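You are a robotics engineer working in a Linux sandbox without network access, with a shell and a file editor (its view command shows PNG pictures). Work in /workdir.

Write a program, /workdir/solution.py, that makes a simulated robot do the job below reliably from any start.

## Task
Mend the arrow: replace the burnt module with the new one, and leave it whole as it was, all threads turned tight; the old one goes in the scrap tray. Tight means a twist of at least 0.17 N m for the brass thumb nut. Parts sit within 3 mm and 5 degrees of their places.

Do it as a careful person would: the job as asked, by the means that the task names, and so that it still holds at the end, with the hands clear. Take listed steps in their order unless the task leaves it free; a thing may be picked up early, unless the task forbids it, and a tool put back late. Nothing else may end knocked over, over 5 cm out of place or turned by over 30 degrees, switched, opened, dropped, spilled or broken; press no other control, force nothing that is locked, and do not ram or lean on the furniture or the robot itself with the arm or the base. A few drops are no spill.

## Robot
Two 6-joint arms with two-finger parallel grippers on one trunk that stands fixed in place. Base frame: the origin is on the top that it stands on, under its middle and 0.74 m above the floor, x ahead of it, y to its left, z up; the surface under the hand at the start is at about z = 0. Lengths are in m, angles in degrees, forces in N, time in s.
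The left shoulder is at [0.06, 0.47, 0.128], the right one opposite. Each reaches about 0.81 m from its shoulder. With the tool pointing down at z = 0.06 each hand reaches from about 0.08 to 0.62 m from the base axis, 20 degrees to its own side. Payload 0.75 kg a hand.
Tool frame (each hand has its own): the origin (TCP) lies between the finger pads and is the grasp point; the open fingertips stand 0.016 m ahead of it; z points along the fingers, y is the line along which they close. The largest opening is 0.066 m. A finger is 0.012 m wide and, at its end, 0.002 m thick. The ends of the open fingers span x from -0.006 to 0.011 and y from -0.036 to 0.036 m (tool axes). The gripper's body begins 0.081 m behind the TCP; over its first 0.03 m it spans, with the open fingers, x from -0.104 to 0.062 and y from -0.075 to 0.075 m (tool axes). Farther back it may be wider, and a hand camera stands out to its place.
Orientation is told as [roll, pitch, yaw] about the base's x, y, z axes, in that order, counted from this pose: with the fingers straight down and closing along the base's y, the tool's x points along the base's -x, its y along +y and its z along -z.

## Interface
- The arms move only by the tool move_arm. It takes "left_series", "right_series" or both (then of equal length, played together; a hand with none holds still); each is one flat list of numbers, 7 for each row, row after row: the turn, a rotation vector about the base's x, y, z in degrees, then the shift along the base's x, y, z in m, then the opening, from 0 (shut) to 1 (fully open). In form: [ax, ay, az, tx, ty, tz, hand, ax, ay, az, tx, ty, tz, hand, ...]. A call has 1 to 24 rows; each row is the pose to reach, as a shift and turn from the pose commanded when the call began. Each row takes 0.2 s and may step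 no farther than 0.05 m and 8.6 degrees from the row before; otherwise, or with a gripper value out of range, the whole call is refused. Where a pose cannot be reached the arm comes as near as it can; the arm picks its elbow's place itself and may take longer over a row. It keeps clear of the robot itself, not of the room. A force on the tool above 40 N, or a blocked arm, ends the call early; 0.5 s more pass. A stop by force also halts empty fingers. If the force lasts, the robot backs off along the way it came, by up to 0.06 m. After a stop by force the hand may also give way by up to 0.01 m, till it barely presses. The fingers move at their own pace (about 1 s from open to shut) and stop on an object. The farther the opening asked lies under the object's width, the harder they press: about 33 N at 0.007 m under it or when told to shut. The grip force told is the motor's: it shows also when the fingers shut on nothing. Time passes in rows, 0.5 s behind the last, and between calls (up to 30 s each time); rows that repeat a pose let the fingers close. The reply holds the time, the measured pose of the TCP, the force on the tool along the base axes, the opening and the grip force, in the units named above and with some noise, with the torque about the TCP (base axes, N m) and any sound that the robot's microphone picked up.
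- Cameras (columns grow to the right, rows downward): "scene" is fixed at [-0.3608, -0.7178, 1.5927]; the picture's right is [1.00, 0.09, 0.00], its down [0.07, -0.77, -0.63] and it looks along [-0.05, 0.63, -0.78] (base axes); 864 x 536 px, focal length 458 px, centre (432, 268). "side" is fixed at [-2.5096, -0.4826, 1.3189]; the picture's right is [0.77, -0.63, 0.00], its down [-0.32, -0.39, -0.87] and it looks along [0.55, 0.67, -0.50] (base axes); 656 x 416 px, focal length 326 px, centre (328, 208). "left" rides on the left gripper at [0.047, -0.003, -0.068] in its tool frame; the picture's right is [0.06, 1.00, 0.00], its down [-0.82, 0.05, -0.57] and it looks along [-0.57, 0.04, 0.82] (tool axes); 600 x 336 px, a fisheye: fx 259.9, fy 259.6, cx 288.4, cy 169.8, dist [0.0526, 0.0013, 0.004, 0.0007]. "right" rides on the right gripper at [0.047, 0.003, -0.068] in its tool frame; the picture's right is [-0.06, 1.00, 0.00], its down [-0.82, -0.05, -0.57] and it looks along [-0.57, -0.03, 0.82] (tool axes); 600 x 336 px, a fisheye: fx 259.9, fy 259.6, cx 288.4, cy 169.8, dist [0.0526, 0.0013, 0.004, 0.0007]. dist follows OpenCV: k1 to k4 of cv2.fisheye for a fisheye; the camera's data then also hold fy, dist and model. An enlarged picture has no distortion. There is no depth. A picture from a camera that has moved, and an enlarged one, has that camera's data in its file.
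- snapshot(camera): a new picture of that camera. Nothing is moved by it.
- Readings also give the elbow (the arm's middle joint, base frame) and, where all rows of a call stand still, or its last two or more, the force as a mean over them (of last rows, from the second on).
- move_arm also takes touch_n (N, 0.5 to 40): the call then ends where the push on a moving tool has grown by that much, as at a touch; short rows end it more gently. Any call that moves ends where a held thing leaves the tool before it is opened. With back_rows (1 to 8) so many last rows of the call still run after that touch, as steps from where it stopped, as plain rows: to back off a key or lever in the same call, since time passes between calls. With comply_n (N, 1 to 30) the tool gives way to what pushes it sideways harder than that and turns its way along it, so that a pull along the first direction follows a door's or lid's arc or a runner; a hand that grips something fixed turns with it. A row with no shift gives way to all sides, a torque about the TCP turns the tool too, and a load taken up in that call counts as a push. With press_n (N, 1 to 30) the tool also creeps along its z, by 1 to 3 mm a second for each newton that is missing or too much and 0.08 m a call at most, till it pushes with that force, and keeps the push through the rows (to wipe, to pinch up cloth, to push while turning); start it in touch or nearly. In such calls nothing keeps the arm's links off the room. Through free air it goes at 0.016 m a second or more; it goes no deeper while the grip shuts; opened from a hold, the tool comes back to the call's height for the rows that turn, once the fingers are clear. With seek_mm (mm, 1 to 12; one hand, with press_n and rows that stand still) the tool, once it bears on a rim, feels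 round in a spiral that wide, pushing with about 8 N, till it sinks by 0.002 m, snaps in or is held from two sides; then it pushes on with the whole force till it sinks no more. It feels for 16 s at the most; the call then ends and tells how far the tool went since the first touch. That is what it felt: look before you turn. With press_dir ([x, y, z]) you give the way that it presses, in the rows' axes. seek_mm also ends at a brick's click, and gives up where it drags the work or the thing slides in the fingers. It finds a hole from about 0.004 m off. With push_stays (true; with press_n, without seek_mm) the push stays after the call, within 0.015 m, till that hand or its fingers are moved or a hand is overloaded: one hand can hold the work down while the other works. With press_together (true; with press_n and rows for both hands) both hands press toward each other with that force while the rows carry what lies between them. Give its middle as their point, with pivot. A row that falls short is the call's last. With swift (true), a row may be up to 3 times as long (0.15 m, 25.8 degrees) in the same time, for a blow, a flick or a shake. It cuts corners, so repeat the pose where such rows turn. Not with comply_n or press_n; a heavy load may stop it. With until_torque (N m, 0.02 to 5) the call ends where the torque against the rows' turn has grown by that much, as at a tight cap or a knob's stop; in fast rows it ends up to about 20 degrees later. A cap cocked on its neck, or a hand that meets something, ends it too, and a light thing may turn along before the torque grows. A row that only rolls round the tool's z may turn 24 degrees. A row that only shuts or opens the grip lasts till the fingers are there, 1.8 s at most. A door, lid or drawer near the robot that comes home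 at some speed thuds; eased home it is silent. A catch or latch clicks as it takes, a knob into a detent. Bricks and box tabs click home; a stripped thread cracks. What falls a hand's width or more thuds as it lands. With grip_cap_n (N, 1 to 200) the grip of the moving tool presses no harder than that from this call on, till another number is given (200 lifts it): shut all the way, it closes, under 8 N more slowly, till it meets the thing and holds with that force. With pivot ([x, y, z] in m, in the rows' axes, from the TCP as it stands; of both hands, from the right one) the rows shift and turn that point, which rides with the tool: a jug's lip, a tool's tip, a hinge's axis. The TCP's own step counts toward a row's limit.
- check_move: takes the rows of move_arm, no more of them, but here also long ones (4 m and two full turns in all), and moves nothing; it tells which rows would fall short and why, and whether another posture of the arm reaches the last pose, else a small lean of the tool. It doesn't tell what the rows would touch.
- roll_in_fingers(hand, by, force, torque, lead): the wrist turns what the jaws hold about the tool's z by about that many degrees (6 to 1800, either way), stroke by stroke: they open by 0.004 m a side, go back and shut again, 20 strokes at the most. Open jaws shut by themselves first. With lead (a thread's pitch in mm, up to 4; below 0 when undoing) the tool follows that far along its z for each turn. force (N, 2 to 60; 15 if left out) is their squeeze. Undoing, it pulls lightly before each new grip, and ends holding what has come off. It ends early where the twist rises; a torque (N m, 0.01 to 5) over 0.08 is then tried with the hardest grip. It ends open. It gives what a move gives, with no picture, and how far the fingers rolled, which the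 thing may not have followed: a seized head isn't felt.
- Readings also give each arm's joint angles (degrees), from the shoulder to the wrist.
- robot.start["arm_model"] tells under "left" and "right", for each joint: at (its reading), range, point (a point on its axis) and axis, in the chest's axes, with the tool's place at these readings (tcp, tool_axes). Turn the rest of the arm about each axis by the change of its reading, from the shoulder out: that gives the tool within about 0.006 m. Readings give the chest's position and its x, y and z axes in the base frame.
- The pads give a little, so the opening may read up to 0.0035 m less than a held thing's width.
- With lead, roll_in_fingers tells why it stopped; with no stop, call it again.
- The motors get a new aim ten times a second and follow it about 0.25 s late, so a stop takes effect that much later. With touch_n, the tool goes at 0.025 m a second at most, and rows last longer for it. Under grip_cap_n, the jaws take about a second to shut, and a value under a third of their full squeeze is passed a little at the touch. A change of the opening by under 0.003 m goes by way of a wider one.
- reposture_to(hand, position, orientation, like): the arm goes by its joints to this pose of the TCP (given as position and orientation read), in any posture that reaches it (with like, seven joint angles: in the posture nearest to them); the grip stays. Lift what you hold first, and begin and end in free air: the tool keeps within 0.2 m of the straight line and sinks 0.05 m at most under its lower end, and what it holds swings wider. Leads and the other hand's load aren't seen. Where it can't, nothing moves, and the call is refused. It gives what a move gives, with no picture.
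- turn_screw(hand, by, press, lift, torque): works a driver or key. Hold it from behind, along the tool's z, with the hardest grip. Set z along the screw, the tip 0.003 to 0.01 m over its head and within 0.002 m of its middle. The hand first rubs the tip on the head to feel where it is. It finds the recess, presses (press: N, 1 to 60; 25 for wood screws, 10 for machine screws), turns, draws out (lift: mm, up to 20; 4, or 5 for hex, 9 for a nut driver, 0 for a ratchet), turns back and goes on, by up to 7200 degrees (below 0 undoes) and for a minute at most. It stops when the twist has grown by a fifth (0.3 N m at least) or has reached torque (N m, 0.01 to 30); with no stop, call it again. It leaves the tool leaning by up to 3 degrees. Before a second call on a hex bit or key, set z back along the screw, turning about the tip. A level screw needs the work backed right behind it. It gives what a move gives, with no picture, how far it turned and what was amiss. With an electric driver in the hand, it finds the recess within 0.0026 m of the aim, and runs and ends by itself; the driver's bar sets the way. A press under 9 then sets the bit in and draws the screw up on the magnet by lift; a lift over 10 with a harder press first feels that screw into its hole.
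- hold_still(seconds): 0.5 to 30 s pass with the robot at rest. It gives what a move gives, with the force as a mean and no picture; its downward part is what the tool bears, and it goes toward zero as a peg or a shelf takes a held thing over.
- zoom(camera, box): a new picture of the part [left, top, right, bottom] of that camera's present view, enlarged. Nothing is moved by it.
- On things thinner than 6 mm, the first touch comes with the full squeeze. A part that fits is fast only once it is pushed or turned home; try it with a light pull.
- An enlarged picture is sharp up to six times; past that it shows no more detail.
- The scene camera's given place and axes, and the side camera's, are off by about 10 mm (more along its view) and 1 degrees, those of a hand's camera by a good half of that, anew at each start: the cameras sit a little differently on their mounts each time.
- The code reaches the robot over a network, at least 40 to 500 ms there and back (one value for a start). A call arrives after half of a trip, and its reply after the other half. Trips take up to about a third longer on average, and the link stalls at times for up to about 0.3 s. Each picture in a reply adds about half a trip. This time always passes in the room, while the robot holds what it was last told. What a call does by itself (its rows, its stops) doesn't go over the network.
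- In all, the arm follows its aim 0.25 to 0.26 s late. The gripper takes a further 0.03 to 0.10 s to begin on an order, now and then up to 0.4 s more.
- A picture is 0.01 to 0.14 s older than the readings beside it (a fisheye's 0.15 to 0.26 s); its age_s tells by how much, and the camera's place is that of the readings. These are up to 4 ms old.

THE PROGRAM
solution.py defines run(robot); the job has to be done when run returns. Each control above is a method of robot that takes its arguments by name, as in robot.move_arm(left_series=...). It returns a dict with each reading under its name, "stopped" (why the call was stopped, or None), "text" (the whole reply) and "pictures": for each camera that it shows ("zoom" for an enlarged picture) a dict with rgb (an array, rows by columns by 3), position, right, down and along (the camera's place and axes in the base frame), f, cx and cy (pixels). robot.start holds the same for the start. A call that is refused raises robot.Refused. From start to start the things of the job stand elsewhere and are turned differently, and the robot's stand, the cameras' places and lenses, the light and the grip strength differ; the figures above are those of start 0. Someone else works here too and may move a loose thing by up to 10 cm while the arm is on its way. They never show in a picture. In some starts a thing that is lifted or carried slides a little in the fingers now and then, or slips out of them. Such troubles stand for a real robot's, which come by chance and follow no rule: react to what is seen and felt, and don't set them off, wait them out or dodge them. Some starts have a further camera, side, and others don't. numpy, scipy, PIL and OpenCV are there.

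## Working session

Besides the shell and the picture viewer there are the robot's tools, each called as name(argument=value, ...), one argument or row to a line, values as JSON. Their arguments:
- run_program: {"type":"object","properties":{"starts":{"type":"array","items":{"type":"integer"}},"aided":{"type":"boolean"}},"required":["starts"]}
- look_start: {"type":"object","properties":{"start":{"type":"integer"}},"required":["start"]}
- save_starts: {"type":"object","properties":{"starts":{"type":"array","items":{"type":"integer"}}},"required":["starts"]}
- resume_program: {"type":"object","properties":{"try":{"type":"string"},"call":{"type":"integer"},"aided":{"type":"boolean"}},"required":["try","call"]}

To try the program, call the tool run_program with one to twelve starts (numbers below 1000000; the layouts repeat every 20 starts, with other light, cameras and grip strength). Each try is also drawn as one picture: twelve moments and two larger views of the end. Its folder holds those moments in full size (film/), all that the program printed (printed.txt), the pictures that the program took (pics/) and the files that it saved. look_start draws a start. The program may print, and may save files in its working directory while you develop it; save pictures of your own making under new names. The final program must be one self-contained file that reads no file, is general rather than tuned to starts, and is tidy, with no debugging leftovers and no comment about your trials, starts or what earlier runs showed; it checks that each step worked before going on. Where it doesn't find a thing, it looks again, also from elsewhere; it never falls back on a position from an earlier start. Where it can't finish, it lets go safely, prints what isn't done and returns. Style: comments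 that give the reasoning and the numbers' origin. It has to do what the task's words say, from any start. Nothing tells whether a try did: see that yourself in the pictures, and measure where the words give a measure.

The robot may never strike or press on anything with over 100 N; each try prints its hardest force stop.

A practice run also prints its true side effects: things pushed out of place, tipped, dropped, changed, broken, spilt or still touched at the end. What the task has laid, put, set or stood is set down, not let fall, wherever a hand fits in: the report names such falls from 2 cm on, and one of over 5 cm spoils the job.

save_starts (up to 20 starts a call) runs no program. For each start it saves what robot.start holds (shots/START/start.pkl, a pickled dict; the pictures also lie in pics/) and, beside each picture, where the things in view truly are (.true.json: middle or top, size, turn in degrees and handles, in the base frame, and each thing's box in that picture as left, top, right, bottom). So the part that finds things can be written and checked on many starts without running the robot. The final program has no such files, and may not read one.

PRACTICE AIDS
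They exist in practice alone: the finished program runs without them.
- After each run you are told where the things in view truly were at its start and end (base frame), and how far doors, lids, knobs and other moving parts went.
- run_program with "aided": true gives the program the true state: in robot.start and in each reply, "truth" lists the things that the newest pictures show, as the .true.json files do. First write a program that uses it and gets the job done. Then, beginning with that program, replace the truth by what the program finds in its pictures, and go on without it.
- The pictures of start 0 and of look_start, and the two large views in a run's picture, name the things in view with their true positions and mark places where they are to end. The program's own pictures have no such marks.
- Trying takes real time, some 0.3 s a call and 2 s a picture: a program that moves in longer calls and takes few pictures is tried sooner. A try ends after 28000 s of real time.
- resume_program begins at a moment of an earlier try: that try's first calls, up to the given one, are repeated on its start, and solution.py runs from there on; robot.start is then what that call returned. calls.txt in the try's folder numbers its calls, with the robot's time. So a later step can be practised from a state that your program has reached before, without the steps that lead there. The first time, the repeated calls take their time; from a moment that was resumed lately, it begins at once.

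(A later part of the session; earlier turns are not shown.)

```bash
cd /workdir/dev; wc -l *.py; cat mk.sh; ls ../runs | tail -8
```

```text
    98 a_base.py
   294 b_vision.py
   277 c_things.py
   254 d_arm.py
    91 dbg.py
    89 devwrap.py
    89 e_exp.py
   352 e_job.py
   499 f_steps.py
    21 k0.py
    13 lib.py
    20 logger.py
     8 off.py
   277 old_b.py
    90 old_c.py
   185 old_d.py
   402 old_f.py
    12 refit.py
     8 showfit.py
     8 t1.py
     8 t10.py
    14 t11.py
    13 t12.py
    23 t13.py
    16 t14.py
    21 t15.py
    12 t16.py
    22 t17.py
    12 t18.py
     8 t19.py
    17 t2.py
    17 t20.py
     6 t21.py
     9 t22.py
    24 t23.py
    25 t24.py
    35 t25.py
    12 t26.py
     8 t27.py
    15 t3.py
    15 t30.py
    10 t31.py
    10 t32.py
    28 t4.py
    14 t40.py
    12 t41.py
    33 t5.py
    16 t6.py
    44 t7.py
    14 t8.py
    11 t9.py
    51 v0.py
    67 v1.py
    23 x1.py
    16 x2.py
    27 x3.py
    41 x4.py
    16 x5.py
    23 x6.py
    19 x7.py
    26 x8.py
    28 x9.py
  3948 total
#!/bin/bash
# mk.sh "cfg" [extra.py]   |   mk.sh final
cd /workdir/dev
if [ "$1" = final ]; then cat a_base.py b_vision.py c_things.py d_arm.py e_job.py f_steps.py > ../solution.py
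else (cat a_base.py b_vision.py c_things.py d_arm.py e_job.py f_steps.py $2; sed "s/^#CFG/$1/" devwrap.py) > ../solution.py; fi
python3 -m py_compile ../solution.py && wc -l ../solution.py
027_start16
028_start16
029_start16
030_start16
031_start16
032_start16
033_start15
033_start2
```

```bash
cd /workdir/dev; cat a_base.py b_vision.py
```

```text
from contextlib import suppress
from functools import lru_cache
from itertools import product

import cv2
import numpy as np
from scipy.ndimage import map_coordinates
from scipy.optimize import least_squares
from scipy.spatial.transform import Rotation

MM = 0.001
DEG = np.pi / 180


class Trouble(Exception):
    """A step has not worked; the text says what was seen or felt."""


class Moved(Trouble):
    """A thing is no longer where it was seen."""


# ---------------------------------------------------------------- poses (4 x 4 matrices)

def frame(turn=np.eye(3), place=(0, 0, 0)):
    pose = np.eye(4)
    pose[:3, :3], pose[:3, 3] = turn, place
    return pose


def shift(x=0.0, y=0.0, z=0.0):
    return frame(place=(x, y, z))


def spin(x=0.0, y=0.0, z=0.0):
    return frame(Rotation.from_rotvec([x, y, z]).as_matrix())


def flat(x, y, yaw, z=0.0):
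    return shift(x, y, z) @ spin(z=yaw)


def nudge(six):
    return shift(*six[:3]) @ spin(*six[3:])


def inverse(pose):
    return frame(pose[:3, :3].T, -pose[:3, :3].T @ pose[:3, 3])


def apply(pose, points):
    return np.asarray(points, float) @ pose[:3, :3].T + pose[:3, 3]


def gap(to, origin):
    """Shift and rotation vector that lead from one pose to another, in their common axes."""
    turn = Rotation.from_matrix(to[:3, :3] @ origin[:3, :3].T).as_rotvec()
    return np.r_[to[:3, 3] - origin[:3, 3], turn]


def amounts(*six):
    """Three lengths in mm and three angles in degrees, as m and radians."""
    return np.array(six) * np.repeat([MM, DEG], 3)


def apart(a, b):
    """One measure for the distance between two poses: a turn counts as its arc 0.1 m out."""
    return norm(gap(a, b) * np.repeat([1, 0.1], 3))


def yaw_of(pose):
    return np.arctan2(pose[1, 0], pose[0, 0])


def wrap(angle):
    return (angle + np.pi) % (2 * np.pi) - np.pi


def norm(vector):
    return float(np.linalg.norm(vector))


def orthonormal(columns):
    u, _, v = np.linalg.svd(np.array(columns, float).T)
    return u @ v


DOWN = spin(y=np.pi)        # the tool with its fingers straight down, closing along y


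def leaning(point, heading, lean, yaw):
    """The tool's pose at a point: fingers down, turned by yaw, then leant towards a heading."""
    return shift(*point) @ spin(z=heading) @ spin(y=lean) @ spin(z=yaw - heading) @ DOWN


def read_pose(reply, side):
    turn = Rotation.from_euler('xyz', reply[side + '_orientation'], degrees=True).as_matrix()
    return frame(turn @ DOWN[:3, :3], reply[side + '_position'])


# ---------------------------------------------------------------- pictures

LIGHT, YELLOW, BLUE, RED = range(4)     # the channels in which edges are sought


class View:
    """One picture with its lens. `pose` (camera in the world) and `masked` (pixels covered
    by the fingers) are filled in by the arm that took it."""

    def __init__(self, data, white=None):
        self.focal = np.array([data['f'], data.get('fy', data['f'])])
        self.middle = np.array([data['cx'], data['cy']]) - 0.5
        self.dist = data.get('dist')
        self.pose = frame(orthonormal([data['right'], data['down'], data['along']]), data['position'])
        rgb = data['rgb'].astype(np.float32)
        self.size = np.array(rgb.shape[1::-1])
        self.masked, self.doubt = np.zeros(rgb.shape[:2], bool), np.zeros(6)
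        if white is None:
            # The pale bench fills most of the brighter part of a wide view, so it serves as the
            # white reference against exposure and colour cast.
            grey = rgb.mean(2)
            low, high = np.percentile(grey, [72, 92])
            white = np.maximum(np.median(rgb[(grey >= low) & (grey <= high)], axis=0), 20)
        self.white, self.rgb = white, rgb / np.float32(white)
        r, g, b = self.rgb.transpose(2, 0, 1)
        self.channels = np.stack([(r + g + b) / 3, (r + g) / 2 - b, b - r, r - g])

    def project(self, points):
        """Pixels of points that are given in the camera's frame."""
        xy, z = points[..., :2], points[..., 2]
        if self.dist is None:
            scale = 1 / np.maximum(z, 1e-4)
        else:
            r = np.linalg.norm(xy, axis=-1) + 1e-12
            t = np.arctan2(r, z)
            scale = t * np.polyval([*self.dist[::-1], 1], t * t) / r
        return xy * scale[..., None] * self.focal + self.middle

    def pixels(self, points):
        return self.project(apply(inverse(self.pose), points))

    def shows(self, pixels):
        inside = ((pixels > 3) & (pixels < self.size - 4)).all(-1)
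        if self.dist is not None:       # a fisheye's picture is black beyond about 67 degrees
            inside &= np.linalg.norm((pixels - self.middle) / self.focal, axis=-1) < 1.17
        i = np.clip(np.round(pixels), 0, self.size - 1).astype(int)
        return inside & ~self.masked[i[..., 1], i[..., 0]]

    def sample(self, channel, pixels):
        where = [np.broadcast_to(channel, pixels.shape[:-1]), pixels[..., 1], pixels[..., 0]]
        return map_coordinates(self.channels, where, order=1, mode='nearest')


# An edge model is a table with one row for each point on an edge: its place (3), the edge's
# direction (3), a direction across it (3), and its look (3). The look is a channel, whether that
# rises (+1) or falls (-1) across the edge or may do either (0), and the least step that counts.

def edge(a, b, across, look, step=2 * MM):
    a, b = np.array(a, float), np.array(b, float)
    count = max(2, int(norm(b - a) / step) + 1)
    rest = np.r_[(b - a) / norm(b - a), across, look]
    return np.hstack([np.linspace(a, b, count), np.tile(rest, (count, 1))])


def ring(centre, radius, look, count=40):
    t = np.arange(count) * 2 * np.pi / count
    out = np.c_[np.cos(t), np.sin(t), 0 * t]
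    return np.hstack([np.array(centre) + radius * out, np.cross([0, 0, 1], out), out, np.tile(look, (count, 1))])


def bar_outline(eye, a, b, section, look, step=2 * MM):
    """The two outline edges, seen from `eye`, of a convex section that runs from a to b."""
    a, b, section = np.array(a, float), np.array(b, float), np.array(section, float)
    along = (b - a) / norm(b - a)
    rays = a + section - eye
    rays -= np.outer(rays @ along, along)
    ahead = rays.mean(0)
    bearing = np.arctan2(rays @ np.cross(along, ahead), rays @ ahead)
    return np.vstack([edge(a + section[i], b + section[i], way * np.cross(along, rays[i]) / norm(rays[i]), look, step)
                      for i, way in ((bearing.argmax(), 1), (bearing.argmin(), -1))])


def outline(eye, corners, look, count=70):
    """The outline of a convex body with these corners, seen from `eye`."""
    rays = corners - eye
    ahead = np.clip(0, rays.min(0), rays.max(0)) + 1e-6 * rays.mean(0)
    right = np.cross(ahead, [0.6, 0.7, 0.1])
    plane = np.c_[rays @ right * norm(ahead), rays @ np.cross(ahead, right)] / (rays @ ahead)[:, None]
    hull = cv2.convexHull(np.float32(plane / abs(plane).max() * 1000), returnPoints=False)[:, 0]
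    loop = rays[np.r_[hull, hull[0]]]
    far = np.linalg.norm(loop, axis=1)
    reached = np.r_[0, np.cumsum(np.linalg.norm(np.diff(loop / far[:, None], axis=0), axis=1))]
    i, part = np.divmod(np.interp((np.arange(count) + 0.5) / count * reached[-1], reached, np.arange(len(loop))), 1)
    i = i.astype(int)
    sides = loop[i + 1] - loop[i]
    along = sides / np.linalg.norm(sides, axis=1, keepdims=True)
    points = loop[i] + sides * part[:, None]
    return np.hstack([eye + points, along, np.cross(along, points) / far[i, None], np.tile(look, (count, 1))])


def rounded(width, length, radius, z, count=5):
    """The corners of a level oblong with rounded corners."""
    quarter = np.linspace(0, np.pi / 2, count)
    arc = np.c_[width / 2 - radius * (1 - np.cos(quarter)), length / 2 - radius * (1 - np.sin(quarter)), z + 0 * quarter]
    return np.vstack([arc * [x, y, 1] for x in (1, -1) for y in (1, -1)])


def behind_box(eye, points, pose, size, margin=0.0):
    """Which points a box (standing on the origin of `pose`) hides from the eye; not those on its near faces."""
    back = inverse(pose @ shift(z=size[2] / 2))
    eye, half = apply(back, eye), np.array(size) / 2 + margin
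    rays = apply(back, points) - eye
    rays[abs(rays) < 1e-9] = 1e-9
    a, b = (-half - eye) / rays, (half - eye) / rays
    enter, leave = np.minimum(a, b).max(1), np.maximum(a, b).min(1)
    return (enter < leave) & (leave > 0) & ((1 - enter) * np.linalg.norm(rays, axis=1) > 4 * MM)


def edge_normals(view, pose, rows):
    """Where the rows fall in the picture, with unit vectors along and across each edge."""
    points = apply(pose, rows[:, :3])
    pixels = view.project(points)
    along, across = (view.project(points + 1e-4 * rows[:, i:i + 3] @ pose[:3, :3].T) - pixels for i in (3, 6))
    along /= np.linalg.norm(along, axis=1, keepdims=True) + 1e-12
    normal = along[:, ::-1] * [-1, 1]
    normal *= np.where((normal * across).sum(1) < 0, -1, 1)[:, None]
    return pixels, along, normal


def seek_edges(view, pose, rows, reach):
    """For each row, the likeliest step in the picture within about `reach` pixels of it."""
    pixels, along, normal = edge_normals(view, pose, rows)
    steps = np.arange(-int(1.5 * reach) - 3, int(1.5 * reach) + 4.0)
    spots = (pixels[:, None, None] + normal[:, None, None] * steps[:, None, None]
             + along[:, None, None] * np.array([-1.5, 0, 1.5])[:, None])
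    profile = view.sample(rows[:, 9, None, None], spots).mean(2)
    slope = profile[:, 2:] - profile[:, :-2]
    sign = np.where(rows[:, 10:11] == 0, np.sign(slope[:, 1:-1]), rows[:, 10:11])
    left, top, right = slope[:, :-2] * sign, slope[:, 1:-1] * sign, slope[:, 2:] * sign
    strength = np.clip((left + right) / rows[:, 11:] - 0.5, 0, 1) * (top >= right) * (top > left)
    score = strength * np.sqrt(np.maximum(top, 0)) * np.exp(-0.5 * (steps[2:-2] / reach) ** 2)
    best = np.arange(len(rows)), score.argmax(1)
    left, top, right = left[best], top[best], right[best]
    offset = steps[best[1] + 2] + np.clip(0.5 * (left - right) / np.minimum(left - 2 * top + right, -1e-9), -0.5, 0.5)
    return pixels + normal * offset[:, None], normal, strength[best]


class Fit:
    """A model's pose in the world, as found in pictures. `share` is the part of its visible
    edge points that lie on an edge, and `count` their number."""

    def __init__(self, pose, share, count, covariance):
        self.pose, self.share, self.count, self.covariance = pose, share, count, covariance


def visible_rows(view, model, pose, hidden_by):
    rows = model(apply(inverse(pose), view.pose[:3, 3]))
    points = apply(pose, rows[:, :3])
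    keep = view.shows(view.pixels(points))
    for box in hidden_by:
        keep &= ~behind_box(view.pose[:3, 3], points, *box, margin=1.0 * MM)
    return rows[keep]


def search(view, model, guess, doubt, hidden_by, seed):
    """Draw poses round a guess, keep those whose edges have most contrast, and draw anew round
    them, ever more finely. This takes a fit past the wrong edges that lie near the right ones."""
    draw, mean, to_camera = np.random.default_rng(seed), np.zeros(6), inverse(view.pose)
    spread, weight = doubt, np.linalg.inv(doubt)
    for _ in range(9):
        rows = visible_rows(view, model, guess @ nudge(mean), hidden_by)
        rows = rows[::len(rows) // 110 + 1]
        if len(rows) < 5:
            break
        x = mean + draw.standard_normal((700, 6)) @ np.linalg.cholesky(spread).T
        moved = np.einsum('kij,nj->kni', Rotation.from_rotvec(x[:, 3:]).as_matrix(), rows[:, :3]) + x[:, None, :3]
        pixels = view.project(apply(to_camera @ guess, moved))
        normal = edge_normals(view, to_camera @ guess @ nudge(mean), rows)[2]
        width = max(0.5 * np.median((pixels * normal).sum(2).std(0)), 0.006 * view.focal[0])
        blurred = np.array([cv2.blur(c, (2 * int(width * 0.7) + 1,) * 2) for c in view.channels])
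        outer, inner = (np.clip(np.round(pixels + way * width * normal), 0, view.size - 1).astype(int) for way in (1, -1))
        channel = rows[:, 9].astype(int)
        step = blurred[channel, outer[..., 1], outer[..., 0]] - blurred[channel, inner[..., 1], inner[..., 0]]
        step = np.where(rows[:, 10] == 0, abs(step) / 2, step * rows[:, 10])
        score = (np.clip(step / rows[:, 11], -1, 2) * view.shows(pixels)).mean(1) - 0.004 * ((x @ weight) * x).sum(1)
        best = x[np.argsort(-score)[:35]]
        mean, spread = best.mean(0), np.cov(best.T) + 0.15 * spread
        if width <= 0.006 * view.focal[0]:
            break
    return mean


def fit_edges(shots, guess, doubt, x, hidden_by):
    """Move a model from the pose `guess` nudged by x until its edges lie on those of the pictures."""
    prior = np.linalg.inv(doubt)
    for angle in (0.025, 0.015, 0.009, 0.006, 0.006):     # how far off edges are sought, in radians
        pose, found = guess @ nudge(x), []
        for view, model in shots:
            rows, to_camera = visible_rows(view, model, pose, hidden_by), inverse(view.pose)
            if len(rows):
                found.append((view, to_camera, rows, *seek_edges(view, to_camera @ pose, rows, angle * view.focal[0])))
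        if not found:
            return Fit(guess, 0.0, 0, doubt)

        def misses(six):        # in radians, so that enlarged pictures count alike
            moved = guess @ nudge(six)
            return np.concatenate([((view.project(apply(to_camera @ moved, rows[:, :3])) - spot) * normal).sum(1)
                                   / view.focal[0] for view, to_camera, rows, spot, normal, _ in found])

        strength = np.concatenate([f[-1] for f in found])
        miss = misses(x)
        slopes = np.stack([misses(x + 1e-6 * unit) - miss for unit in np.eye(6)], 1) / 1e-6
        for k in range(5):
            scale = max(0.002, angle / (1.5 + k))
            # Neighbouring points err together, so five of them count as one.
            weight = strength / (1 + (miss / scale) ** 2) ** 2 / scale ** 2 / 5
            information = slopes.T @ (slopes * weight[:, None]) + prior
            change = -np.linalg.solve(information, slopes.T @ (weight * miss) + prior @ x)
            x, miss = x + change, miss + slopes @ change
    good = (abs(miss) < 0.004) & (strength > 0.2)
    return Fit(guess @ nudge(x), good.mean(), int(good.sum()), np.linalg.inv(information))


def locate(shots, guess, axes, freedom, hidden_by=(), tries=3):
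    """The best fit of a model near a guess.

    shots: pairs of a view and a model (a function of the eye's place in the model's frame), all
    taken from one place; freedom: how far the thing may be from the guess, along and about the
    axes of the pose `axes`; hidden_by: (pose, size) of boxes that may stand in the way."""
    view, model = shots[0]
    doubt = 1e-10 * np.eye(6)
    for pivot, amounts in ((axes, freedom), (view.pose, view.doubt)):
        pivot = inverse(guess) @ pivot
        turn = pivot[:3, :3]
        lever = np.block([[turn, np.cross(pivot[:3, 3], turn.T).T], [np.zeros((3, 3)), turn]]) * amounts
        doubt += lever @ lever.T
    fits = [fit_edges(shots, guess, doubt, np.zeros(6), hidden_by)]
    for seed in range(tries):
        if seed and max(fit.share for fit in fits) > 0.9:
            break
        fits.append(fit_edges(shots, guess, doubt, search(view, model, guess, doubt, hidden_by, seed), hidden_by))
    return max(fits, key=lambda fit: fit.share * fit.count)


def grid(*axes):
    return np.stack(np.meshgrid(*axes, indexing='ij'), -1).reshape(-1, len(axes))


# The outline of one finger in the tool's frame, y counted outward from its pad. It was
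# triangulated from pictures at several openings: the outer edge on the camera's side, the tip,
# and the pad's edge on the far side.
FINGER_BACK = np.array([(8.4, 1.55, 16), (14.29, 15.16, -14)]) * MM
FINGER_TIP = np.array([(8.4, -0.05, 16), (-1.4, -0.1, 16)]) * MM
FINGER_FAR = np.array([(-1.4, -0.14, 16), (-16.14, 4.02, -24)]) * MM
# A generous polygon round all that a finger covers in its hand's picture.
FINGER_COVER = np.array([(-2.5, -1, 16), (9.5, -1, 17), (9.5, 2, 17), (17, 17, -17), (25, 17, -30), (25, 120, -30),
                         (0, 120, -90), (-40, 7, -90)]) * MM


def on_finger(points, way, opening):
    return (points + [0, opening / 2, 0]) * [1, way, 1]


def finger_model(opening):
    rows = []
    for way in (1, -1):
        for ends, part, out, step in ((FINGER_BACK, (0.05, 0.9), (1, 0, 0), 1.2), (FINGER_TIP, (0.2, 0.8), (0, -way, 0), 0.5),
                                      (FINGER_FAR, (0.05, 1.0), (0, -way, 0), 1.5)):
            a, b = on_finger(ends, way, opening)
            rows.append(edge(a + (b - a) * part[0], a + (b - a) * part[1], out, (LIGHT, 1, 0.1), step * MM))
    return lambda eye: np.vstack(rows)


def find_mount(pictures, told):
    """The camera's true pose in the tool's frame, from (view, opening) pairs that show the bare
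    fingers. The told mount is off by some 5 mm and half a degree."""
    shots = []
    for view, opening in pictures:
        view.pose, view.doubt, view.masked = told, np.zeros(6), np.zeros_like(view.masked)
        shots.append((view, finger_model(opening)))
    fit = locate(shots, np.eye(4), told, amounts(7, 7, 7, 0.7, 0.7, 0.7), tries=5)
    return inverse(fit.pose) @ told, fit


def mask_fingers(view, mount, opening):
    mask = np.zeros(view.masked.shape, np.uint8)
    for way in (1, -1):
        corners = on_finger(FINGER_COVER, way, opening)
        outline = np.vstack([np.linspace(a, b, 12) for a, b in zip(corners, np.roll(corners, -1, 0))])
        pixels = np.clip(view.project(apply(inverse(mount), outline)), -5000, 5000)
        cv2.fillPoly(mask, [pixels.round().astype(np.int32)], 1)
    view.masked = mask > 0
```

```bash
cd /workdir/dev; cat c_things.py d_arm.py
```

```text
# ---------------------------------------------------------------- the things

CELL = 2 * MM                               # of the maps of the bench
MAP_X = np.arange(-0.06, 0.62, CELL)        # all of the bench that the hands can work on
MAP_Y = np.arange(-0.50, 0.50, CELL)
MAP = grid(MAP_X, MAP_Y).reshape(len(MAP_X), len(MAP_Y), 2)


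def from_above(view, height):
    """The picture's channels on a level plane, as maps over MAP_X and MAP_Y, and where it shows it."""
    pixels = view.pixels(grid(MAP_X, MAP_Y, [height])).reshape(len(MAP_X), len(MAP_Y), 2)
    return [cv2.remap(c, pixels.astype(np.float32), None, cv2.INTER_LINEAR) for c in view.channels], view.shows(pixels)


def ramp(values, low, high):
    return np.clip((values - low) / (high - low), 0, 1).astype(np.float32)


def oblong(width, length, x=0.0, y=0.0):
    return np.array([(-1, -1), (1, -1), (1, 1), (-1, 1)]) * [width / 2, length / 2] + [x, y]


def patch(size):
    """The pattern of a plain patch with other colours round it, as weighted polygons."""
    return [(oblong(*size[:2] + 30 * MM), -0.25), (oblong(*size[:2] + 6 * MM), 0), (oblong(*size[:2]), 1)]


def matches(layers, yaws, count):
    """The best places and turns for a pattern. layers: pairs of a map and the polygons sought in it."""
    half = int(max(np.linalg.norm(corners, axis=1).max() for _, shapes in layers for corners, _ in shapes) / CELL) + 1
    best = np.full(layers[0][0].shape, -np.inf, np.float32)
    turn = np.zeros_like(best)
    for yaw in yaws:
        score = 0
        for values, shapes in layers:
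            tile = np.zeros((2 * half + 1,) * 2, np.float32)
            for corners, weight in shapes:
                cells = apply(spin(z=yaw), np.pad(corners, ((0, 0), (0, 1))))[:, 1::-1] / CELL + half
                cv2.fillPoly(tile, [np.round(cells * 16).astype(np.int32)], float(weight), shift=4)
            score = score + cv2.filter2D(values, -1, tile / np.maximum(tile, 0).sum(), borderType=cv2.BORDER_CONSTANT)
        turn[score > best] = yaw
        best = np.maximum(best, score)
    found = []
    while len(found) < count and best.max() / len(layers) > 0.15:
        i, j = np.unravel_index(best.argmax(), best.shape)
        found.append(flat(MAP_X[i], MAP_Y[j], turn[i, j]))
        cv2.circle(best, (int(j), int(i)), half * 2 // 3, -np.inf, -1)
    return found


def turned_over(size):
    return shift(z=size[2]) @ spin(y=np.pi)


class Thing:
    """A part of the job. Its frame has its origin in the middle of its underside. `pose` is where it
    was last seen, and `seat` its place on the board while it sits there. All sizes were measured
    by fitting these models to pictures from several sides."""

    rests = [np.eye(4)]                 # the ways in which it can lie
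    yaws = np.arange(0, 180, 10) * DEG  # the turns in which its pattern is sought
    least = 28                          # so many points of its outline have to be seen
    round, squeeze = False, 200         # if it may be gripped from any side; the grip's limit in N

    def __init__(self, seat=None):
        self.seat, self.pose = seat, None

    @property
    def middle(self):
        return apply(self.pose, [0, 0, self.size[2] / 2])

    @property
    def upright(self):
        return self.pose[2, 2] > 0.75

    def boxes(self):
        return [(self.pose, self.size)]

    def grasps(self, leans):
        """Tool poses in its frame, each with the width that it grips and a cost (a length)."""
        up = abs(self.pose[2, :3]).argmax()
        across = [i for i in range(3) if i != up]
        # The fingertips end 11 mm under its top, but at least 4 mm over what it lies on.
        depth = np.clip(self.size[up] - 11 * MM, 4 * MM, 12 * MM)
        base = flat(*self.middle[:2], np.arctan2(*self.pose[1::-1, across[0]]), self.middle[2] - self.size[up] / 2)
        for lean, turn in product(leans, range(0, 360, 45 if self.round and up == 2 else 90)):
            width = self.size[across[turn % 180 == 0]]
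            hand = spin(z=turn * DEG) @ spin(y=lean * DEG) @ DOWN
            pad, *corners = apply(hand, np.array([(0, 0, 9), (-3, 0, 16), (9, 0, 16)]) * MM)
            if width < 56 * MM:
                hand = base @ shift(-pad[0], -pad[1], depth - min(corner[2] for corner in corners)) @ hand
                yield inverse(self.pose) @ hand, width, abs(lean) * 0.25 * MM + 0.2 * (width - min(self.size[across]))

    def guesses(self, view, where, rest):
        """Its poses, lying that way, where its colours and shape show in the picture, within the map `where`."""
        size = abs(rest[:3, :3] @ self.size)
        maps, seen = from_above(view, 0.7 * max(size[2], 0.024))
        layers = [(tint * (seen & where), shapes) for tint, shapes in self.pattern(maps, size)]
        return [place @ shift(z=size[2] / 2) @ rest @ shift(z=-self.size[2] / 2) for place in matches(layers, self.yaws, 2)]

    def faced(self, view):
        """Set the pose the right way round where the outline leaves that open. Tells if it could."""
        return True


class Board(Thing):
    """Its x runs from the arrow to the hood; the parts sit on it with the same axes."""

    name, size, yaws = 'sign', np.array([240, 132, 12]) * MM, np.arange(0, 360, 8) * DEG
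    least = 55
    SOCKET, HOOD, NUT = shift(75 * MM, 15 * MM, 12 * MM), shift(75 * MM, 0, 12 * MM), shift(75 * MM, -25 * MM, 40 * MM)
    # The arrow's strokes: 8.4 mm wide and 16 mm high, with a half-round top.
    STROKES = np.array([[(-68, 18.1), (12, 18.1)], [(-68, -18.1), (12, -18.1)],
                        [(-112.6, 0), (-64.1, 47)], [(-112.6, 0), (-64.1, -47)]]) * MM

    def __init__(self, hood):
        super().__init__()
        self.hood = hood

    def boxes(self):
        """The plate, the socket's frame, the stud and the strokes."""
        boxes = [(np.eye(4), self.size), (self.SOCKET, np.array([31, 53, 5]) * MM),
                 (shift(*self.NUT[:2, 3]), np.array([6, 6, 47]) * MM)]
        boxes += [(flat(*(a + b) / 2, np.arctan2(*(b - a)[::-1])), np.array([norm(b - a) + 6 * MM, 9 * MM, 28 * MM]))
                  for a, b in self.STROKES]
        return [(self.pose @ pose, size) for pose, size in boxes]

    def model(self, eye):
        up, bars = np.array([0, 0, 1.0]), []
        for a, b in np.pad(self.STROKES, ((0, 0), (0, 0), (0, 1))):
            along = (b - a) / norm(b - a)
            section = [(np.cross(up, along) * 4.2 * np.cos(t) + up * z) * MM
                       for t in np.linspace(0, np.pi, 9) for z in (12, 24.1 + 4.2 * np.sin(t))]
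            bars.append(bar_outline(eye, a + along * 12 * MM, b - along * 5 * MM, section, (YELLOW, -1, 0.15), 3 * MM))
        for out in np.array([(1, 0, 0), (-1, 0, 0), (0, 1, 0), (0, -1, 0)]):
            inner, half = abs(out) @ [12.4, 23.4, 0], np.cross(up, out) * (abs(out) @ [21, 10, 0]) * MM
            section = [(out * (inner + x) + up * z) * MM for x, z in ((0, 0), (3.1, 0), (3.1, 5), (2, 5), (0, 3.5))]
            bars.append(bar_outline(eye, self.SOCKET[:3, 3] - half, self.SOCKET[:3, 3] + half, section, (LIGHT, -1, 0.15), 3 * MM))
        bars = np.vstack(bars)
        plate = np.vstack([rounded(*self.size[:2], 12 * MM, z) for z in (0, self.size[2])])
        rows = [outline(eye, plate, (LIGHT, 1, 0.13), 200), bars[bars[:, 2] > 14 * MM]]      # the feet lie in shadow
        if self.hood.seat is not None and norm(eye - self.NUT[:3, 3]) < 0.15:
            # From near by, the plate may show two parallel sides and no more; the hood fixes the rest.
            rows.append(self.hood.model(eye - self.HOOD[:3, 3]) + np.pad(self.HOOD[:3, 3], (0, 9)))
        return np.vstack(rows)

    def pattern(self, maps, size):
        strokes = [(np.array([a + side, b + side, b - side, a - side]), 1) for a, b in self.STROKES
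                   for side in [(b - a)[::-1] * [-1, 1] / norm(b - a) * 6 * MM]]
        plate = oblong(*size[:2])
        return [(cv2.GaussianBlur(ramp(maps[YELLOW], 0.12, 0.3), (0, 0), 1.5), [(plate, -0.15)] + strokes),
                (ramp(maps[LIGHT], 0.9, 0.6) - 0.5, [(plate * 1.25, -1), (plate, 1)])]


class Tray(Thing):
    name, size, least, FLOOR = 'scrap tray', np.array([110, 90, 24]) * MM, 55, 4 * MM

    def boxes(self):
        """Its floor and its four walls."""
        boxes = [(self.pose, np.r_[self.size[:2], self.FLOOR])]
        for i, way in product((0, 1), (1, -1)):
            wall = np.where(np.arange(3) == i, 8 * MM, self.size)
            boxes.append((self.pose @ shift(*(self.size - wall) / 2 * way), wall))
        return boxes

    def model(self, eye):
        corners = [rounded(*self.size[:2] - narrower * MM, 10 * MM, z * MM) for narrower, z in ((5, 0), (0, 21.5), (0, 24))]
        return outline(eye, np.vstack(corners), (RED, -1, 0.1), 120)

    def pattern(self, maps, size):
        return [(ramp(maps[RED], 0.1, 0.2), patch(size))]


class Hood(Thing):
    name, size, yaws = 'hood', np.array([48, 92, 28]) * MM, np.arange(0, 360, 10) * DEG
    least, squeeze = 60, 20         # it is hollow, so it is gripped lightly

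    def model(self, eye):
        """Its top: the rim, the hole for the stud and the six slits. The top is bluer than the bench
        and lighter than the board, so the rim is sought in both channels."""
        top = self.size[2]
        rows = [outline(eye, rounded(*self.size[:2], 0.1 * MM, top, 2), look, 50) for look in ((LIGHT, 0, 0.08), (BLUE, -1, 0.04))]
        rows.append(ring([0, -25 * MM, top], 4.2 * MM, (LIGHT, 1, 0.15), 16))
        for y in (3.35 + 6 * np.arange(6)) * MM:
            for way in (1, -1):
                rows.append(edge([-12 * MM, y + way * MM, top], [12 * MM, y + way * MM, top], (0, way, 0), (LIGHT, 1, 0.15), 8 * MM))
        return np.vstack(rows)

    def pattern(self, maps, size):
        slits = cv2.morphologyEx(maps[LIGHT], cv2.MORPH_BLACKHAT, np.ones((3, 3)))
        return [(ramp(maps[BLUE], 0.02, 0.08) * ramp(maps[LIGHT], 0.45, 0.65), patch(size)),
                (ramp(slits, 0.05, 0.15), [(oblong(*size[:2] - 8 * MM), -0.5), (oblong(28 * MM, 32 * MM, 0, 18 * MM), 1)])]


class Nut(Thing):
    name, size, rests = 'thumb nut', np.array([24.6, 24.6, 14]) * MM, [np.eye(4), spin(y=np.pi / 2)]
    round, PITCH, THREAD = True, 1 * MM, 6.2 * MM       # it comes off the stud after rising that far

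    def model(self, eye):
        """Its outline and the rim of its near face. The far end mirrors what it lies on, so it counts less."""
        corners = [ring([0, 0, z * MM], r * MM, (0, 0, 0), 32)[:, :3] for r, z in ((11.4, 0), (12.2, 0.8), (12.2, 13.2), (11.4, 14))]
        near = self.size[2] * (eye[2] > self.size[2] / 2)
        rows = outline(eye, np.vstack(corners), (YELLOW, -1, 0.1), 60)
        rows = rows[(abs(rows[:, 2] - near) < 10 * MM) | (np.arange(len(rows)) % 3 == 0)]
        return np.vstack([rows, ring([0, 0, near], 11.55 * MM, (LIGHT, 0, 0.04), 36)])

    def pattern(self, maps, size):
        return [(ramp(maps[YELLOW], 0.1, 0.2) * ramp(maps[RED], 0.0, 0.05), patch(size))]


class Module(Thing):
    size, rests = np.array([24, 46, 19]) * MM, [np.eye(4), spin(y=np.pi / 2), spin(x=np.pi / 2)]

    @property
    def corners(self):
        width, length, height = self.size
        return np.vstack([rounded(width - 2 * inset, length - 2 * inset, 1.4 * MM - inset, z, 3)
                          for inset, rise in np.array([(1.4, 0), (0.4, 0.4), (0, 1.4)]) * MM for z in (rise, height - rise)])


class BurntModule(Module):
    name, in_tray = 'burnt module', False

    def model(self, eye):
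        """Its outline: the bench and the board are lighter than it, and the tray is redder."""
        return outline(eye, self.corners, (RED if self.in_tray else LIGHT, 1, 0.06))

    def pattern(self, maps, size):
        return [(ramp(maps[LIGHT], 0.45, 0.3) * ramp(maps[BLUE], 0.04, 0.01) * ramp(maps[RED], 0.15, 0.08), patch(size))]


class NewModule(Module):
    name = 'new module'
    # "12 V" over "2 A", as strokes on its top (mm). The print reads upright from the module's -y end.
    PRINT = [[(-9.2, 7.7), (-7.3, 8.7), (-7.3, 2.9), (-9.3, 2.9), (-5.3, 2.9)], [(3.3, 8.8), (6.2, 2.7), (9, 8.8)],
             [(-4, 7.5), (-2.2, 8.6), (-0.5, 7.2), (-4, 2.9), (0, 2.9)], [(1, -7.5), (3.6, -1.3), (6.2, -7.5)],
             [(-6.6, -2.6), (-4.8, -1.5), (-3.1, -2.9), (-6.6, -7.2), (-2.6, -7.2)], [(2, -5.4), (5.2, -5.4)]]

    def model(self, eye):
        """Its outline. A side seen at a grazing angle is dull, so there the rim of the near face stands in."""
        corners, middle = self.corners, [0, 0, self.size[2] / 2]
        axis = (abs(eye - middle) - self.size / 2).argmax()
        near = corners[(eye - middle)[axis] * (corners - middle)[:, axis] > 0]
        rim, whole = (outline(eye, points, (BLUE, -1, 0.06)) for points in (near, corners))
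        a, b = ((rows[:, :3] - eye) / np.linalg.norm(rows[:, :3] - eye, axis=1, keepdims=True) for rows in (rim, whole))
        close = a @ b.T > np.cos(0.03)
        return np.vstack([rim[close.any(1)], whole[~close.any(0)]])

    def pattern(self, maps, size):
        return [(ramp(maps[BLUE], 0.15, 0.3), patch(size))]

    def faced(self, view):
        """The print on its top tells which way round it is."""
        scale, reach = 3 / MM, np.array([11.5, 11.5]) * MM
        ink = np.zeros((np.round(2 * reach * scale) + 1).astype(int), np.float32)
        for stroke in self.PRINT:
            cv2.polylines(ink, [np.round((np.array(stroke)[:, ::-1] * MM + reach) * scale).astype(np.int32)], False, 1.0, 3)
        ink = cv2.GaussianBlur(ink, (0, 0), 1.2)[3:-3, 3:-3]
        points = grid(*[np.linspace(-r, r, n + 6) for r, n in zip(reach, ink.shape)], [self.size[2]])
        over = turned_over(self.size)
        for pose in (self.pose, self.pose @ over):
            eye = apply(inverse(pose), view.pose[:3, 3]) - [0, 0, self.size[2]]
            pixels = view.pixels(apply(pose, points))
            if eye[2] < 0.4 * norm(eye) or view.shows(pixels).mean() < 0.8:
                continue
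            blue = view.sample(BLUE, pixels).reshape(np.add(ink.shape, 6))
            pale = cv2.morphologyEx(blue, cv2.MORPH_BLACKHAT, np.ones((13, 13)))
            scores = [cv2.matchTemplate(pale, np.ascontiguousarray(ink[::way, ::way]), cv2.TM_CCOEFF_NORMED).max() for way in (1, -1)]
            if max(scores) > 0.45 and abs(scores[0] - scores[1]) > 0.12:
                self.pose = pose @ spin(z=np.pi * np.argmax(scores))
                return True
            if np.percentile(blue, 5) > 0.15 and np.percentile(pale, 95) < 0.04:        # plain blue, and no glare
                self.pose = pose @ over
                return True
        return False


# ---------------------------------------------------------------- the arms

JOINTS = [0, 1, 3, 4, 5, 6]     # the third of the seven listed joints is a dummy
# Measured in slow sweeps: a joint only starts to move once its command leads by this much ...
DEAD_BAND = np.array([0.25, 0.6, 0.25, 0.06, 0.03, 0.2]) * DEG
# ... and beyond that its motor pushes with so many N m for each radian of lead.
STIFFNESS = np.array([100, 190, 240, 100, 100, 11.0])
# The links as arm_model gives them; the upper arm is cranked at the elbow.
UPPER_ARM, FOREARM, HAND, CRANK = 0.3058, 0.3, 0.1997, 11.2 * DEG
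FULL_OPENING = 66 * MM
TIPS = shift(z=16 * MM)         # the fingertips in the tool's frame
ROLL = np.eye(6)[5]             # the joint that rolls the tool


class Arm:
    """One arm, moved in true poses. The joints' zero errors (`offset`) and the camera's place on
    the hand (`mount`) are measured at the start. `lead` is how far each joint's command is ahead
    of the joint; moves take up the friction's dead band by it, so that small steps come out true.
    `load` is the thing in its fingers, and `held` that thing's pose in the tool's frame."""

    def __init__(self, robot, side, sounds):
        self.robot, self.side, self.sounds = robot, side, sounds
        model = robot.start['arm_model'][side]
        chest = frame(orthonormal(robot.start['chest axes']), robot.start['chest position'])
        self.at = np.array(model['at'])[JOINTS] * DEG
        self.range = np.array(model['range'])[JOINTS] * DEG
        self.points = apply(chest, np.array(model['point'])[JOINTS])
        self.axes = np.array([chest[:3, :3] @ model['axis'][j] / norm(model['axis'][j]) for j in JOINTS])
        self.home = chest @ frame(orthonormal(model['tool_axes']), model['tcp'])
        self.shoulder = self.points[1]
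        self.offset, self.lead, self.grip = np.zeros(6), np.zeros(6), 1.0
        self.other = self.load = self.held = self.width = self.white = None
        self.calibrated = self.pressing = False
        self.q = self.at
        self.read(robot.start)
        self.command = self.joints_for(frame(DOWN[:3, :3], self.pose[:3, 3]), self.q)
        self.mount = inverse(self.pose) @ View(robot.start['pictures'][side]).pose

    def kinematics(self, q):
        """The tool's pose at these joint angles, and its Jacobian."""
        pose, axes, points = np.eye(4), [], []
        for axis, point, turn in zip(self.axes, self.points,
                                     Rotation.from_rotvec(self.axes * (q - self.at)[:, None]).as_matrix()):
            axes.append(pose[:3, :3] @ axis)
            points.append(apply(pose, point))
            pose = pose @ frame(turn, point - turn @ point)
        pose = pose @ self.home
        return pose, np.hstack([np.cross(axes, pose[:3, 3] - np.array(points)), axes]).T

    def joints_for(self, pose, q):
        for _ in range(40):
            now, jacobian = self.kinematics(q)
            miss = gap(pose, now)
            if abs(miss).max() < 1e-6:
                return q
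            step = np.linalg.solve(jacobian.T @ jacobian + 1e-6 * np.eye(6), jacobian.T @ miss)
            q = q + step / max(1.0, abs(step).max() / 0.35)
        return None

    def posture(self, pose):
        """The joint readings that put the tool at a true pose, elbow up, or None if there are none.
        A nearly straight elbow (under 20 degrees) moves the tool too coarsely to count."""
        x, y, z = apply(pose, [0, 0, -HAND]) - self.shoulder
        bend = (x * x + y * y + z * z - UPPER_ARM ** 2 - FOREARM ** 2) / (2 * UPPER_ARM * FOREARM)
        if abs(bend) >= 1:
            return None
        pan, bend = np.arctan2(y, x), np.arccos(bend)
        lift = np.arctan2(np.hypot(x, y), z) - np.arctan2(FOREARM * np.sin(bend), UPPER_ARM + FOREARM * np.cos(bend))
        hand = (inverse(spin(z=pan) @ spin(y=lift + bend)) @ pose)[:3, :3]
        twist = wrap(2 * np.arctan2(hand[1, 2], hand[0, 2])) / 2
        hand = spin(z=-twist)[:3, :3] @ hand
        pitch, roll, way = np.arctan2(hand[0, 2], hand[2, 2]), np.arctan2(hand[1, 0], hand[1, 1]), self.axes[0, 2]
        q = self.joints_for(pose, np.array([way * pan, lift - CRANK, bend + CRANK, way * twist, pitch, way * roll]))
        if q is None:
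            return None
        q = wrap(q - self.offset)
        fits = (q > self.range[:, 0] + 4 * DEG).all() and (q < self.range[:, 1] - 4 * DEG).all()
        return q if fits and q[2] > 20 * DEG else None

    def pose_at(self, q):
        return self.kinematics(q + self.offset)[0]

    @property
    def pose(self):
        return self.pose_at(self.q)

    def read(self, reply):
        angles = np.array(reply[self.side + '_joint angles'])[JOINTS] * DEG
        finer = self.joints_for(read_pose(reply, self.side), angles)     # the pose has more digits
        self.q = finer if finer is not None and abs(finer - angles).max() < 0.5 * DEG else angles
        self.opening = reply[self.side + '_opening']
        self.force, self.torque = (np.array(reply[self.side + name]) for name in ('_wrist_force', '_wrist_torque'))
        if self.load:
            self.load.pose = self.pose @ self.held

    def call(self, control, **arguments):
        reply = getattr(self.robot, control)(**arguments)
        if reply.get('heard'):
            self.sounds.append(reply['heard'])
        if self.side + '_opening' in reply:
            self.read(reply)
            self.other.read(reply)
        return reply

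    def look(self, box=None):
        if box is None:
            view = View(self.call('snapshot', camera=self.side)['pictures'][self.side], self.white)
        else:
            view = View(self.call('zoom', camera=self.side, box=box)['pictures']['zoom'], self.white)
        view.arm, view.q, view.pose = self, self.q, self.pose @ self.mount
        view.doubt = amounts(2, 2, 1.5, 0.4, 0.4, 0.4) if self.calibrated else amounts(12, 12, 12, 3.5, 3.5, 3.5)
        mask_fingers(view, self.mount, self.opening)
        return view

    def send(self, targets, **options):
        """Play joint targets as rows, and tell why they were stopped, if they were. Rows count from
        the commanded pose, so that is kept track of; it lies off the readings by the joints' lead
        and by a sag that changes slowly."""
        sag = self.command - self.q - self.lead
        began = self.q + self.lead
        ends, targets = [began] + list(targets), []
        for a, b in zip(ends, ends[1:]):        # a row may go 0.05 m and 8.6 degrees, a pure roll 24
            d = gap(self.kinematics(b + sag)[0], self.kinematics(a + sag)[0])
            turn = max(norm(d[3:]), abs(b - a).max()) / (7.5 * DEG if abs(b - a)[:5].max() > 1e-9 else 21 * DEG)
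            count = int(max(norm(d[:3]) / 0.045, turn)) + 1
            targets += [a + (b - a) * k / count for k in range(1, count + 1)]
        for first in range(0, len(targets), 24):
            origin, rows = self.kinematics(self.command)[0], []
            for q in targets[first:first + 24]:
                d = gap(self.kinematics(q + sag)[0], origin)
                rows += [float(v) for v in (*(d[3:] / DEG), *d[:3], self.grip)]
            series = {self.side + '_series': rows}
            if self.other.pressing:             # a hand without rows would stop pressing
                series[self.other.side + '_series'] = [0, 0, 0, 0, 0, 0, self.other.grip] * (len(rows) // 7)
            stopped = self.call('move_arm', **series, **options)['stopped']
            self.command = q + sag
            if stopped:     # the command is left where the tool is: on the rows' line, or else as read
                line = np.vstack([np.linspace(a, b, 8) for a, b in zip([began] + targets, targets)])
                nearest = line[np.argmin([apart(self.pose_at(q), self.pose) for q in line])]
                self.command = nearest + sag if 'line' in stopped else self.q
            self.lead = self.command - sag - self.q
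            if self.load and self.opening < self.width - 5 * MM:
                thing, self.load = self.load, None
                self.ease()
                raise Trouble(f'the {thing.name} slipped out of the fingers')
            if stopped:
                return stopped
        return None

    def ease(self):
        """Take the command back to within the dead band, so that the arm pushes on nothing."""
        self.pressing = False
        if (abs(self.lead) > 1.01 * DEAD_BAND).any():
            self.send([self.q + self.lead * 0.5] + [self.q + np.clip(self.lead, -DEAD_BAND, DEAD_BAND)] * 2)
            self.lead = np.clip(self.lead, -DEAD_BAND, DEAD_BAND)

    def led(self, path):
        """Targets for a path of joint readings: each joint's command leads by its dead band in
        the direction in which it is going."""
        lead, targets = np.clip(self.lead, -DEAD_BAND, DEAD_BAND), []
        for last, q in zip([self.q] + path, path):
            lead = np.clip(lead + 20 * (q - last), -DEAD_BAND, DEAD_BAND)
            targets.append(q + lead)
        return targets

    def follow(self, path, wait=2, **options):
        """Go through joint readings in free air."""
        start, targets = self.q, self.led(path)
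        stopped = self.send(targets + targets[-1:] * wait, **options)
        if stopped:
            self.ease()
            raise Trouble(f'the {self.side} arm met something: {stopped}')
        # A joint that has been dragged along lags by its dead band; the rest is the arm's sag.
        lead = targets[-1] - path[-1]
        dragged = (abs(self.q - start) > 0.12 * DEG) & (abs(lead) > 0.99 * DEAD_BAND) & ((self.q - start) * lead > 0)
        self.lead = np.where(dragged, lead, np.clip(self.lead, -DEAD_BAND, DEAD_BAND))
        if abs(self.command - self.q - self.lead).max() > 4.5 * DEG:    # no sag is that large: the track was lost
            self.command = self.q + self.lead

    def line(self, start, goal, step):
        """Joint readings that take the tool's origin along a straight line. The wrist's joints turn
        evenly on the way, so they stay within their ranges and off the stretched wrist."""
        end = self.posture(goal)
        if end is None:
            raise Trouble(f'the {self.side} hand does not reach {goal[:3, 3].round(3).tolist()}')
        a, b = self.pose_at(start)[:3, 3], goal[:3, 3]
        count = int(max(norm(b - a) / step, abs(end - start).max() / (7 * DEG))) + 1
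        path = []
        for k in range(1, count + 1):
            q = start + (end - start) * k / count
            for _ in range(4):
                pose, jacobian = self.kinematics(q + self.offset)
                q[:3] += np.linalg.solve(jacobian[:3, :3], a + (b - a) * k / count - pose[:3, 3])
            path.append(q)
        return path

    def move(self, goal, step=6 * MM, **options):
        self.follow(self.line(self.q, goal, step), **options)

    def rise(self, height, step=6 * MM):
        self.move(shift(z=height) @ self.pose, step)

    def settle(self, goal, within=0.7 * MM, height=1.5 * MM, point=TIPS):
        """Correct small misses until the readings put a point of the tool at its goal. The big joints
        stick and slip by 1 to 2 mm, so the last of a sideways miss is taken out by leaning the wrist."""
        for _ in range(10):
            miss = gap(goal @ point, self.pose @ point)
            upright = norm(miss[3:5]) < 1.2 * DEG
            if upright and norm(miss[:2]) < within and abs(miss[2]) < height and abs(miss[5]) < 0.7 * DEG:
                return
            if not upright or norm(miss[:2]) > 3.5 * MM:
                self.move(goal, 3 * MM)
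                continue
            pose, jacobian = self.kinematics(self.q + self.offset)
            jacobian[:3] += np.cross(jacobian[3:].T, pose[:3, :3] @ point[:3, 3]).T
            change = np.linalg.solve(jacobian, np.eye(6)[2] * miss[2] * 0.8 * (abs(miss[2]) > height))
            left = miss - jacobian @ change
            change[3:] += np.linalg.solve(jacobian[[0, 1, 5], 3:], left[[0, 1, 5]] * 0.85)
            self.follow([self.q + change], wait=1)

    def set_down(self, depth):
        """Lower the tool until it bears on something that is expected `depth` below it. The arm is
        soft, about 1 N for each mm, so a command a few mm too deep makes a gentle contact."""
        start, reached = self.pose, self.q
        for beyond in (4, 7, 10, 13, 16):
            goal = shift(z=-depth - beyond * MM) @ start
            path = self.line(reached, goal, 2 * MM)
            targets = self.led(path)
            self.send(targets + targets[-1:] * 2)
            reached = path[-1]
            if self.pose[2, 3] - goal[2, 3] > 3 * MM:
                break

    def press(self, force, rows=3):
        """Push downward with about that many newtons (upward, if below zero) from where the tool is."""
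        torques = self.kinematics(self.q + self.offset)[1][2] * -force
        push = torques / STIFFNESS + DEAD_BAND * np.clip(torques / 0.3, -1, 1)
        stopped = self.send(list(np.linspace(self.q + self.lead, self.q + push, rows + 1)[1:]) + [self.q + push])
        if stopped:
            raise Trouble(f'the {self.side} arm was stopped while it pressed: {stopped}')

    def roll(self, angle, step=20 * DEG, **options):
        """Turn the last joint alone by that angle, whatever the others are pushing with."""
        start, count = self.q + self.lead, int(abs(angle) / step) + 1
        return self.send([start + ROLL * angle * min(k / count, 1) for k in range(1, count + 2)], **options)

    def set_grip(self, opening, force=200):
        """Open or shut the fingers where they are; that takes about a second."""
        self.grip = min(1.0, opening / FULL_OPENING)
        if opening:
            self.load = None
        self.send([self.q + self.lead] * 6, grip_cap_n=force)
```

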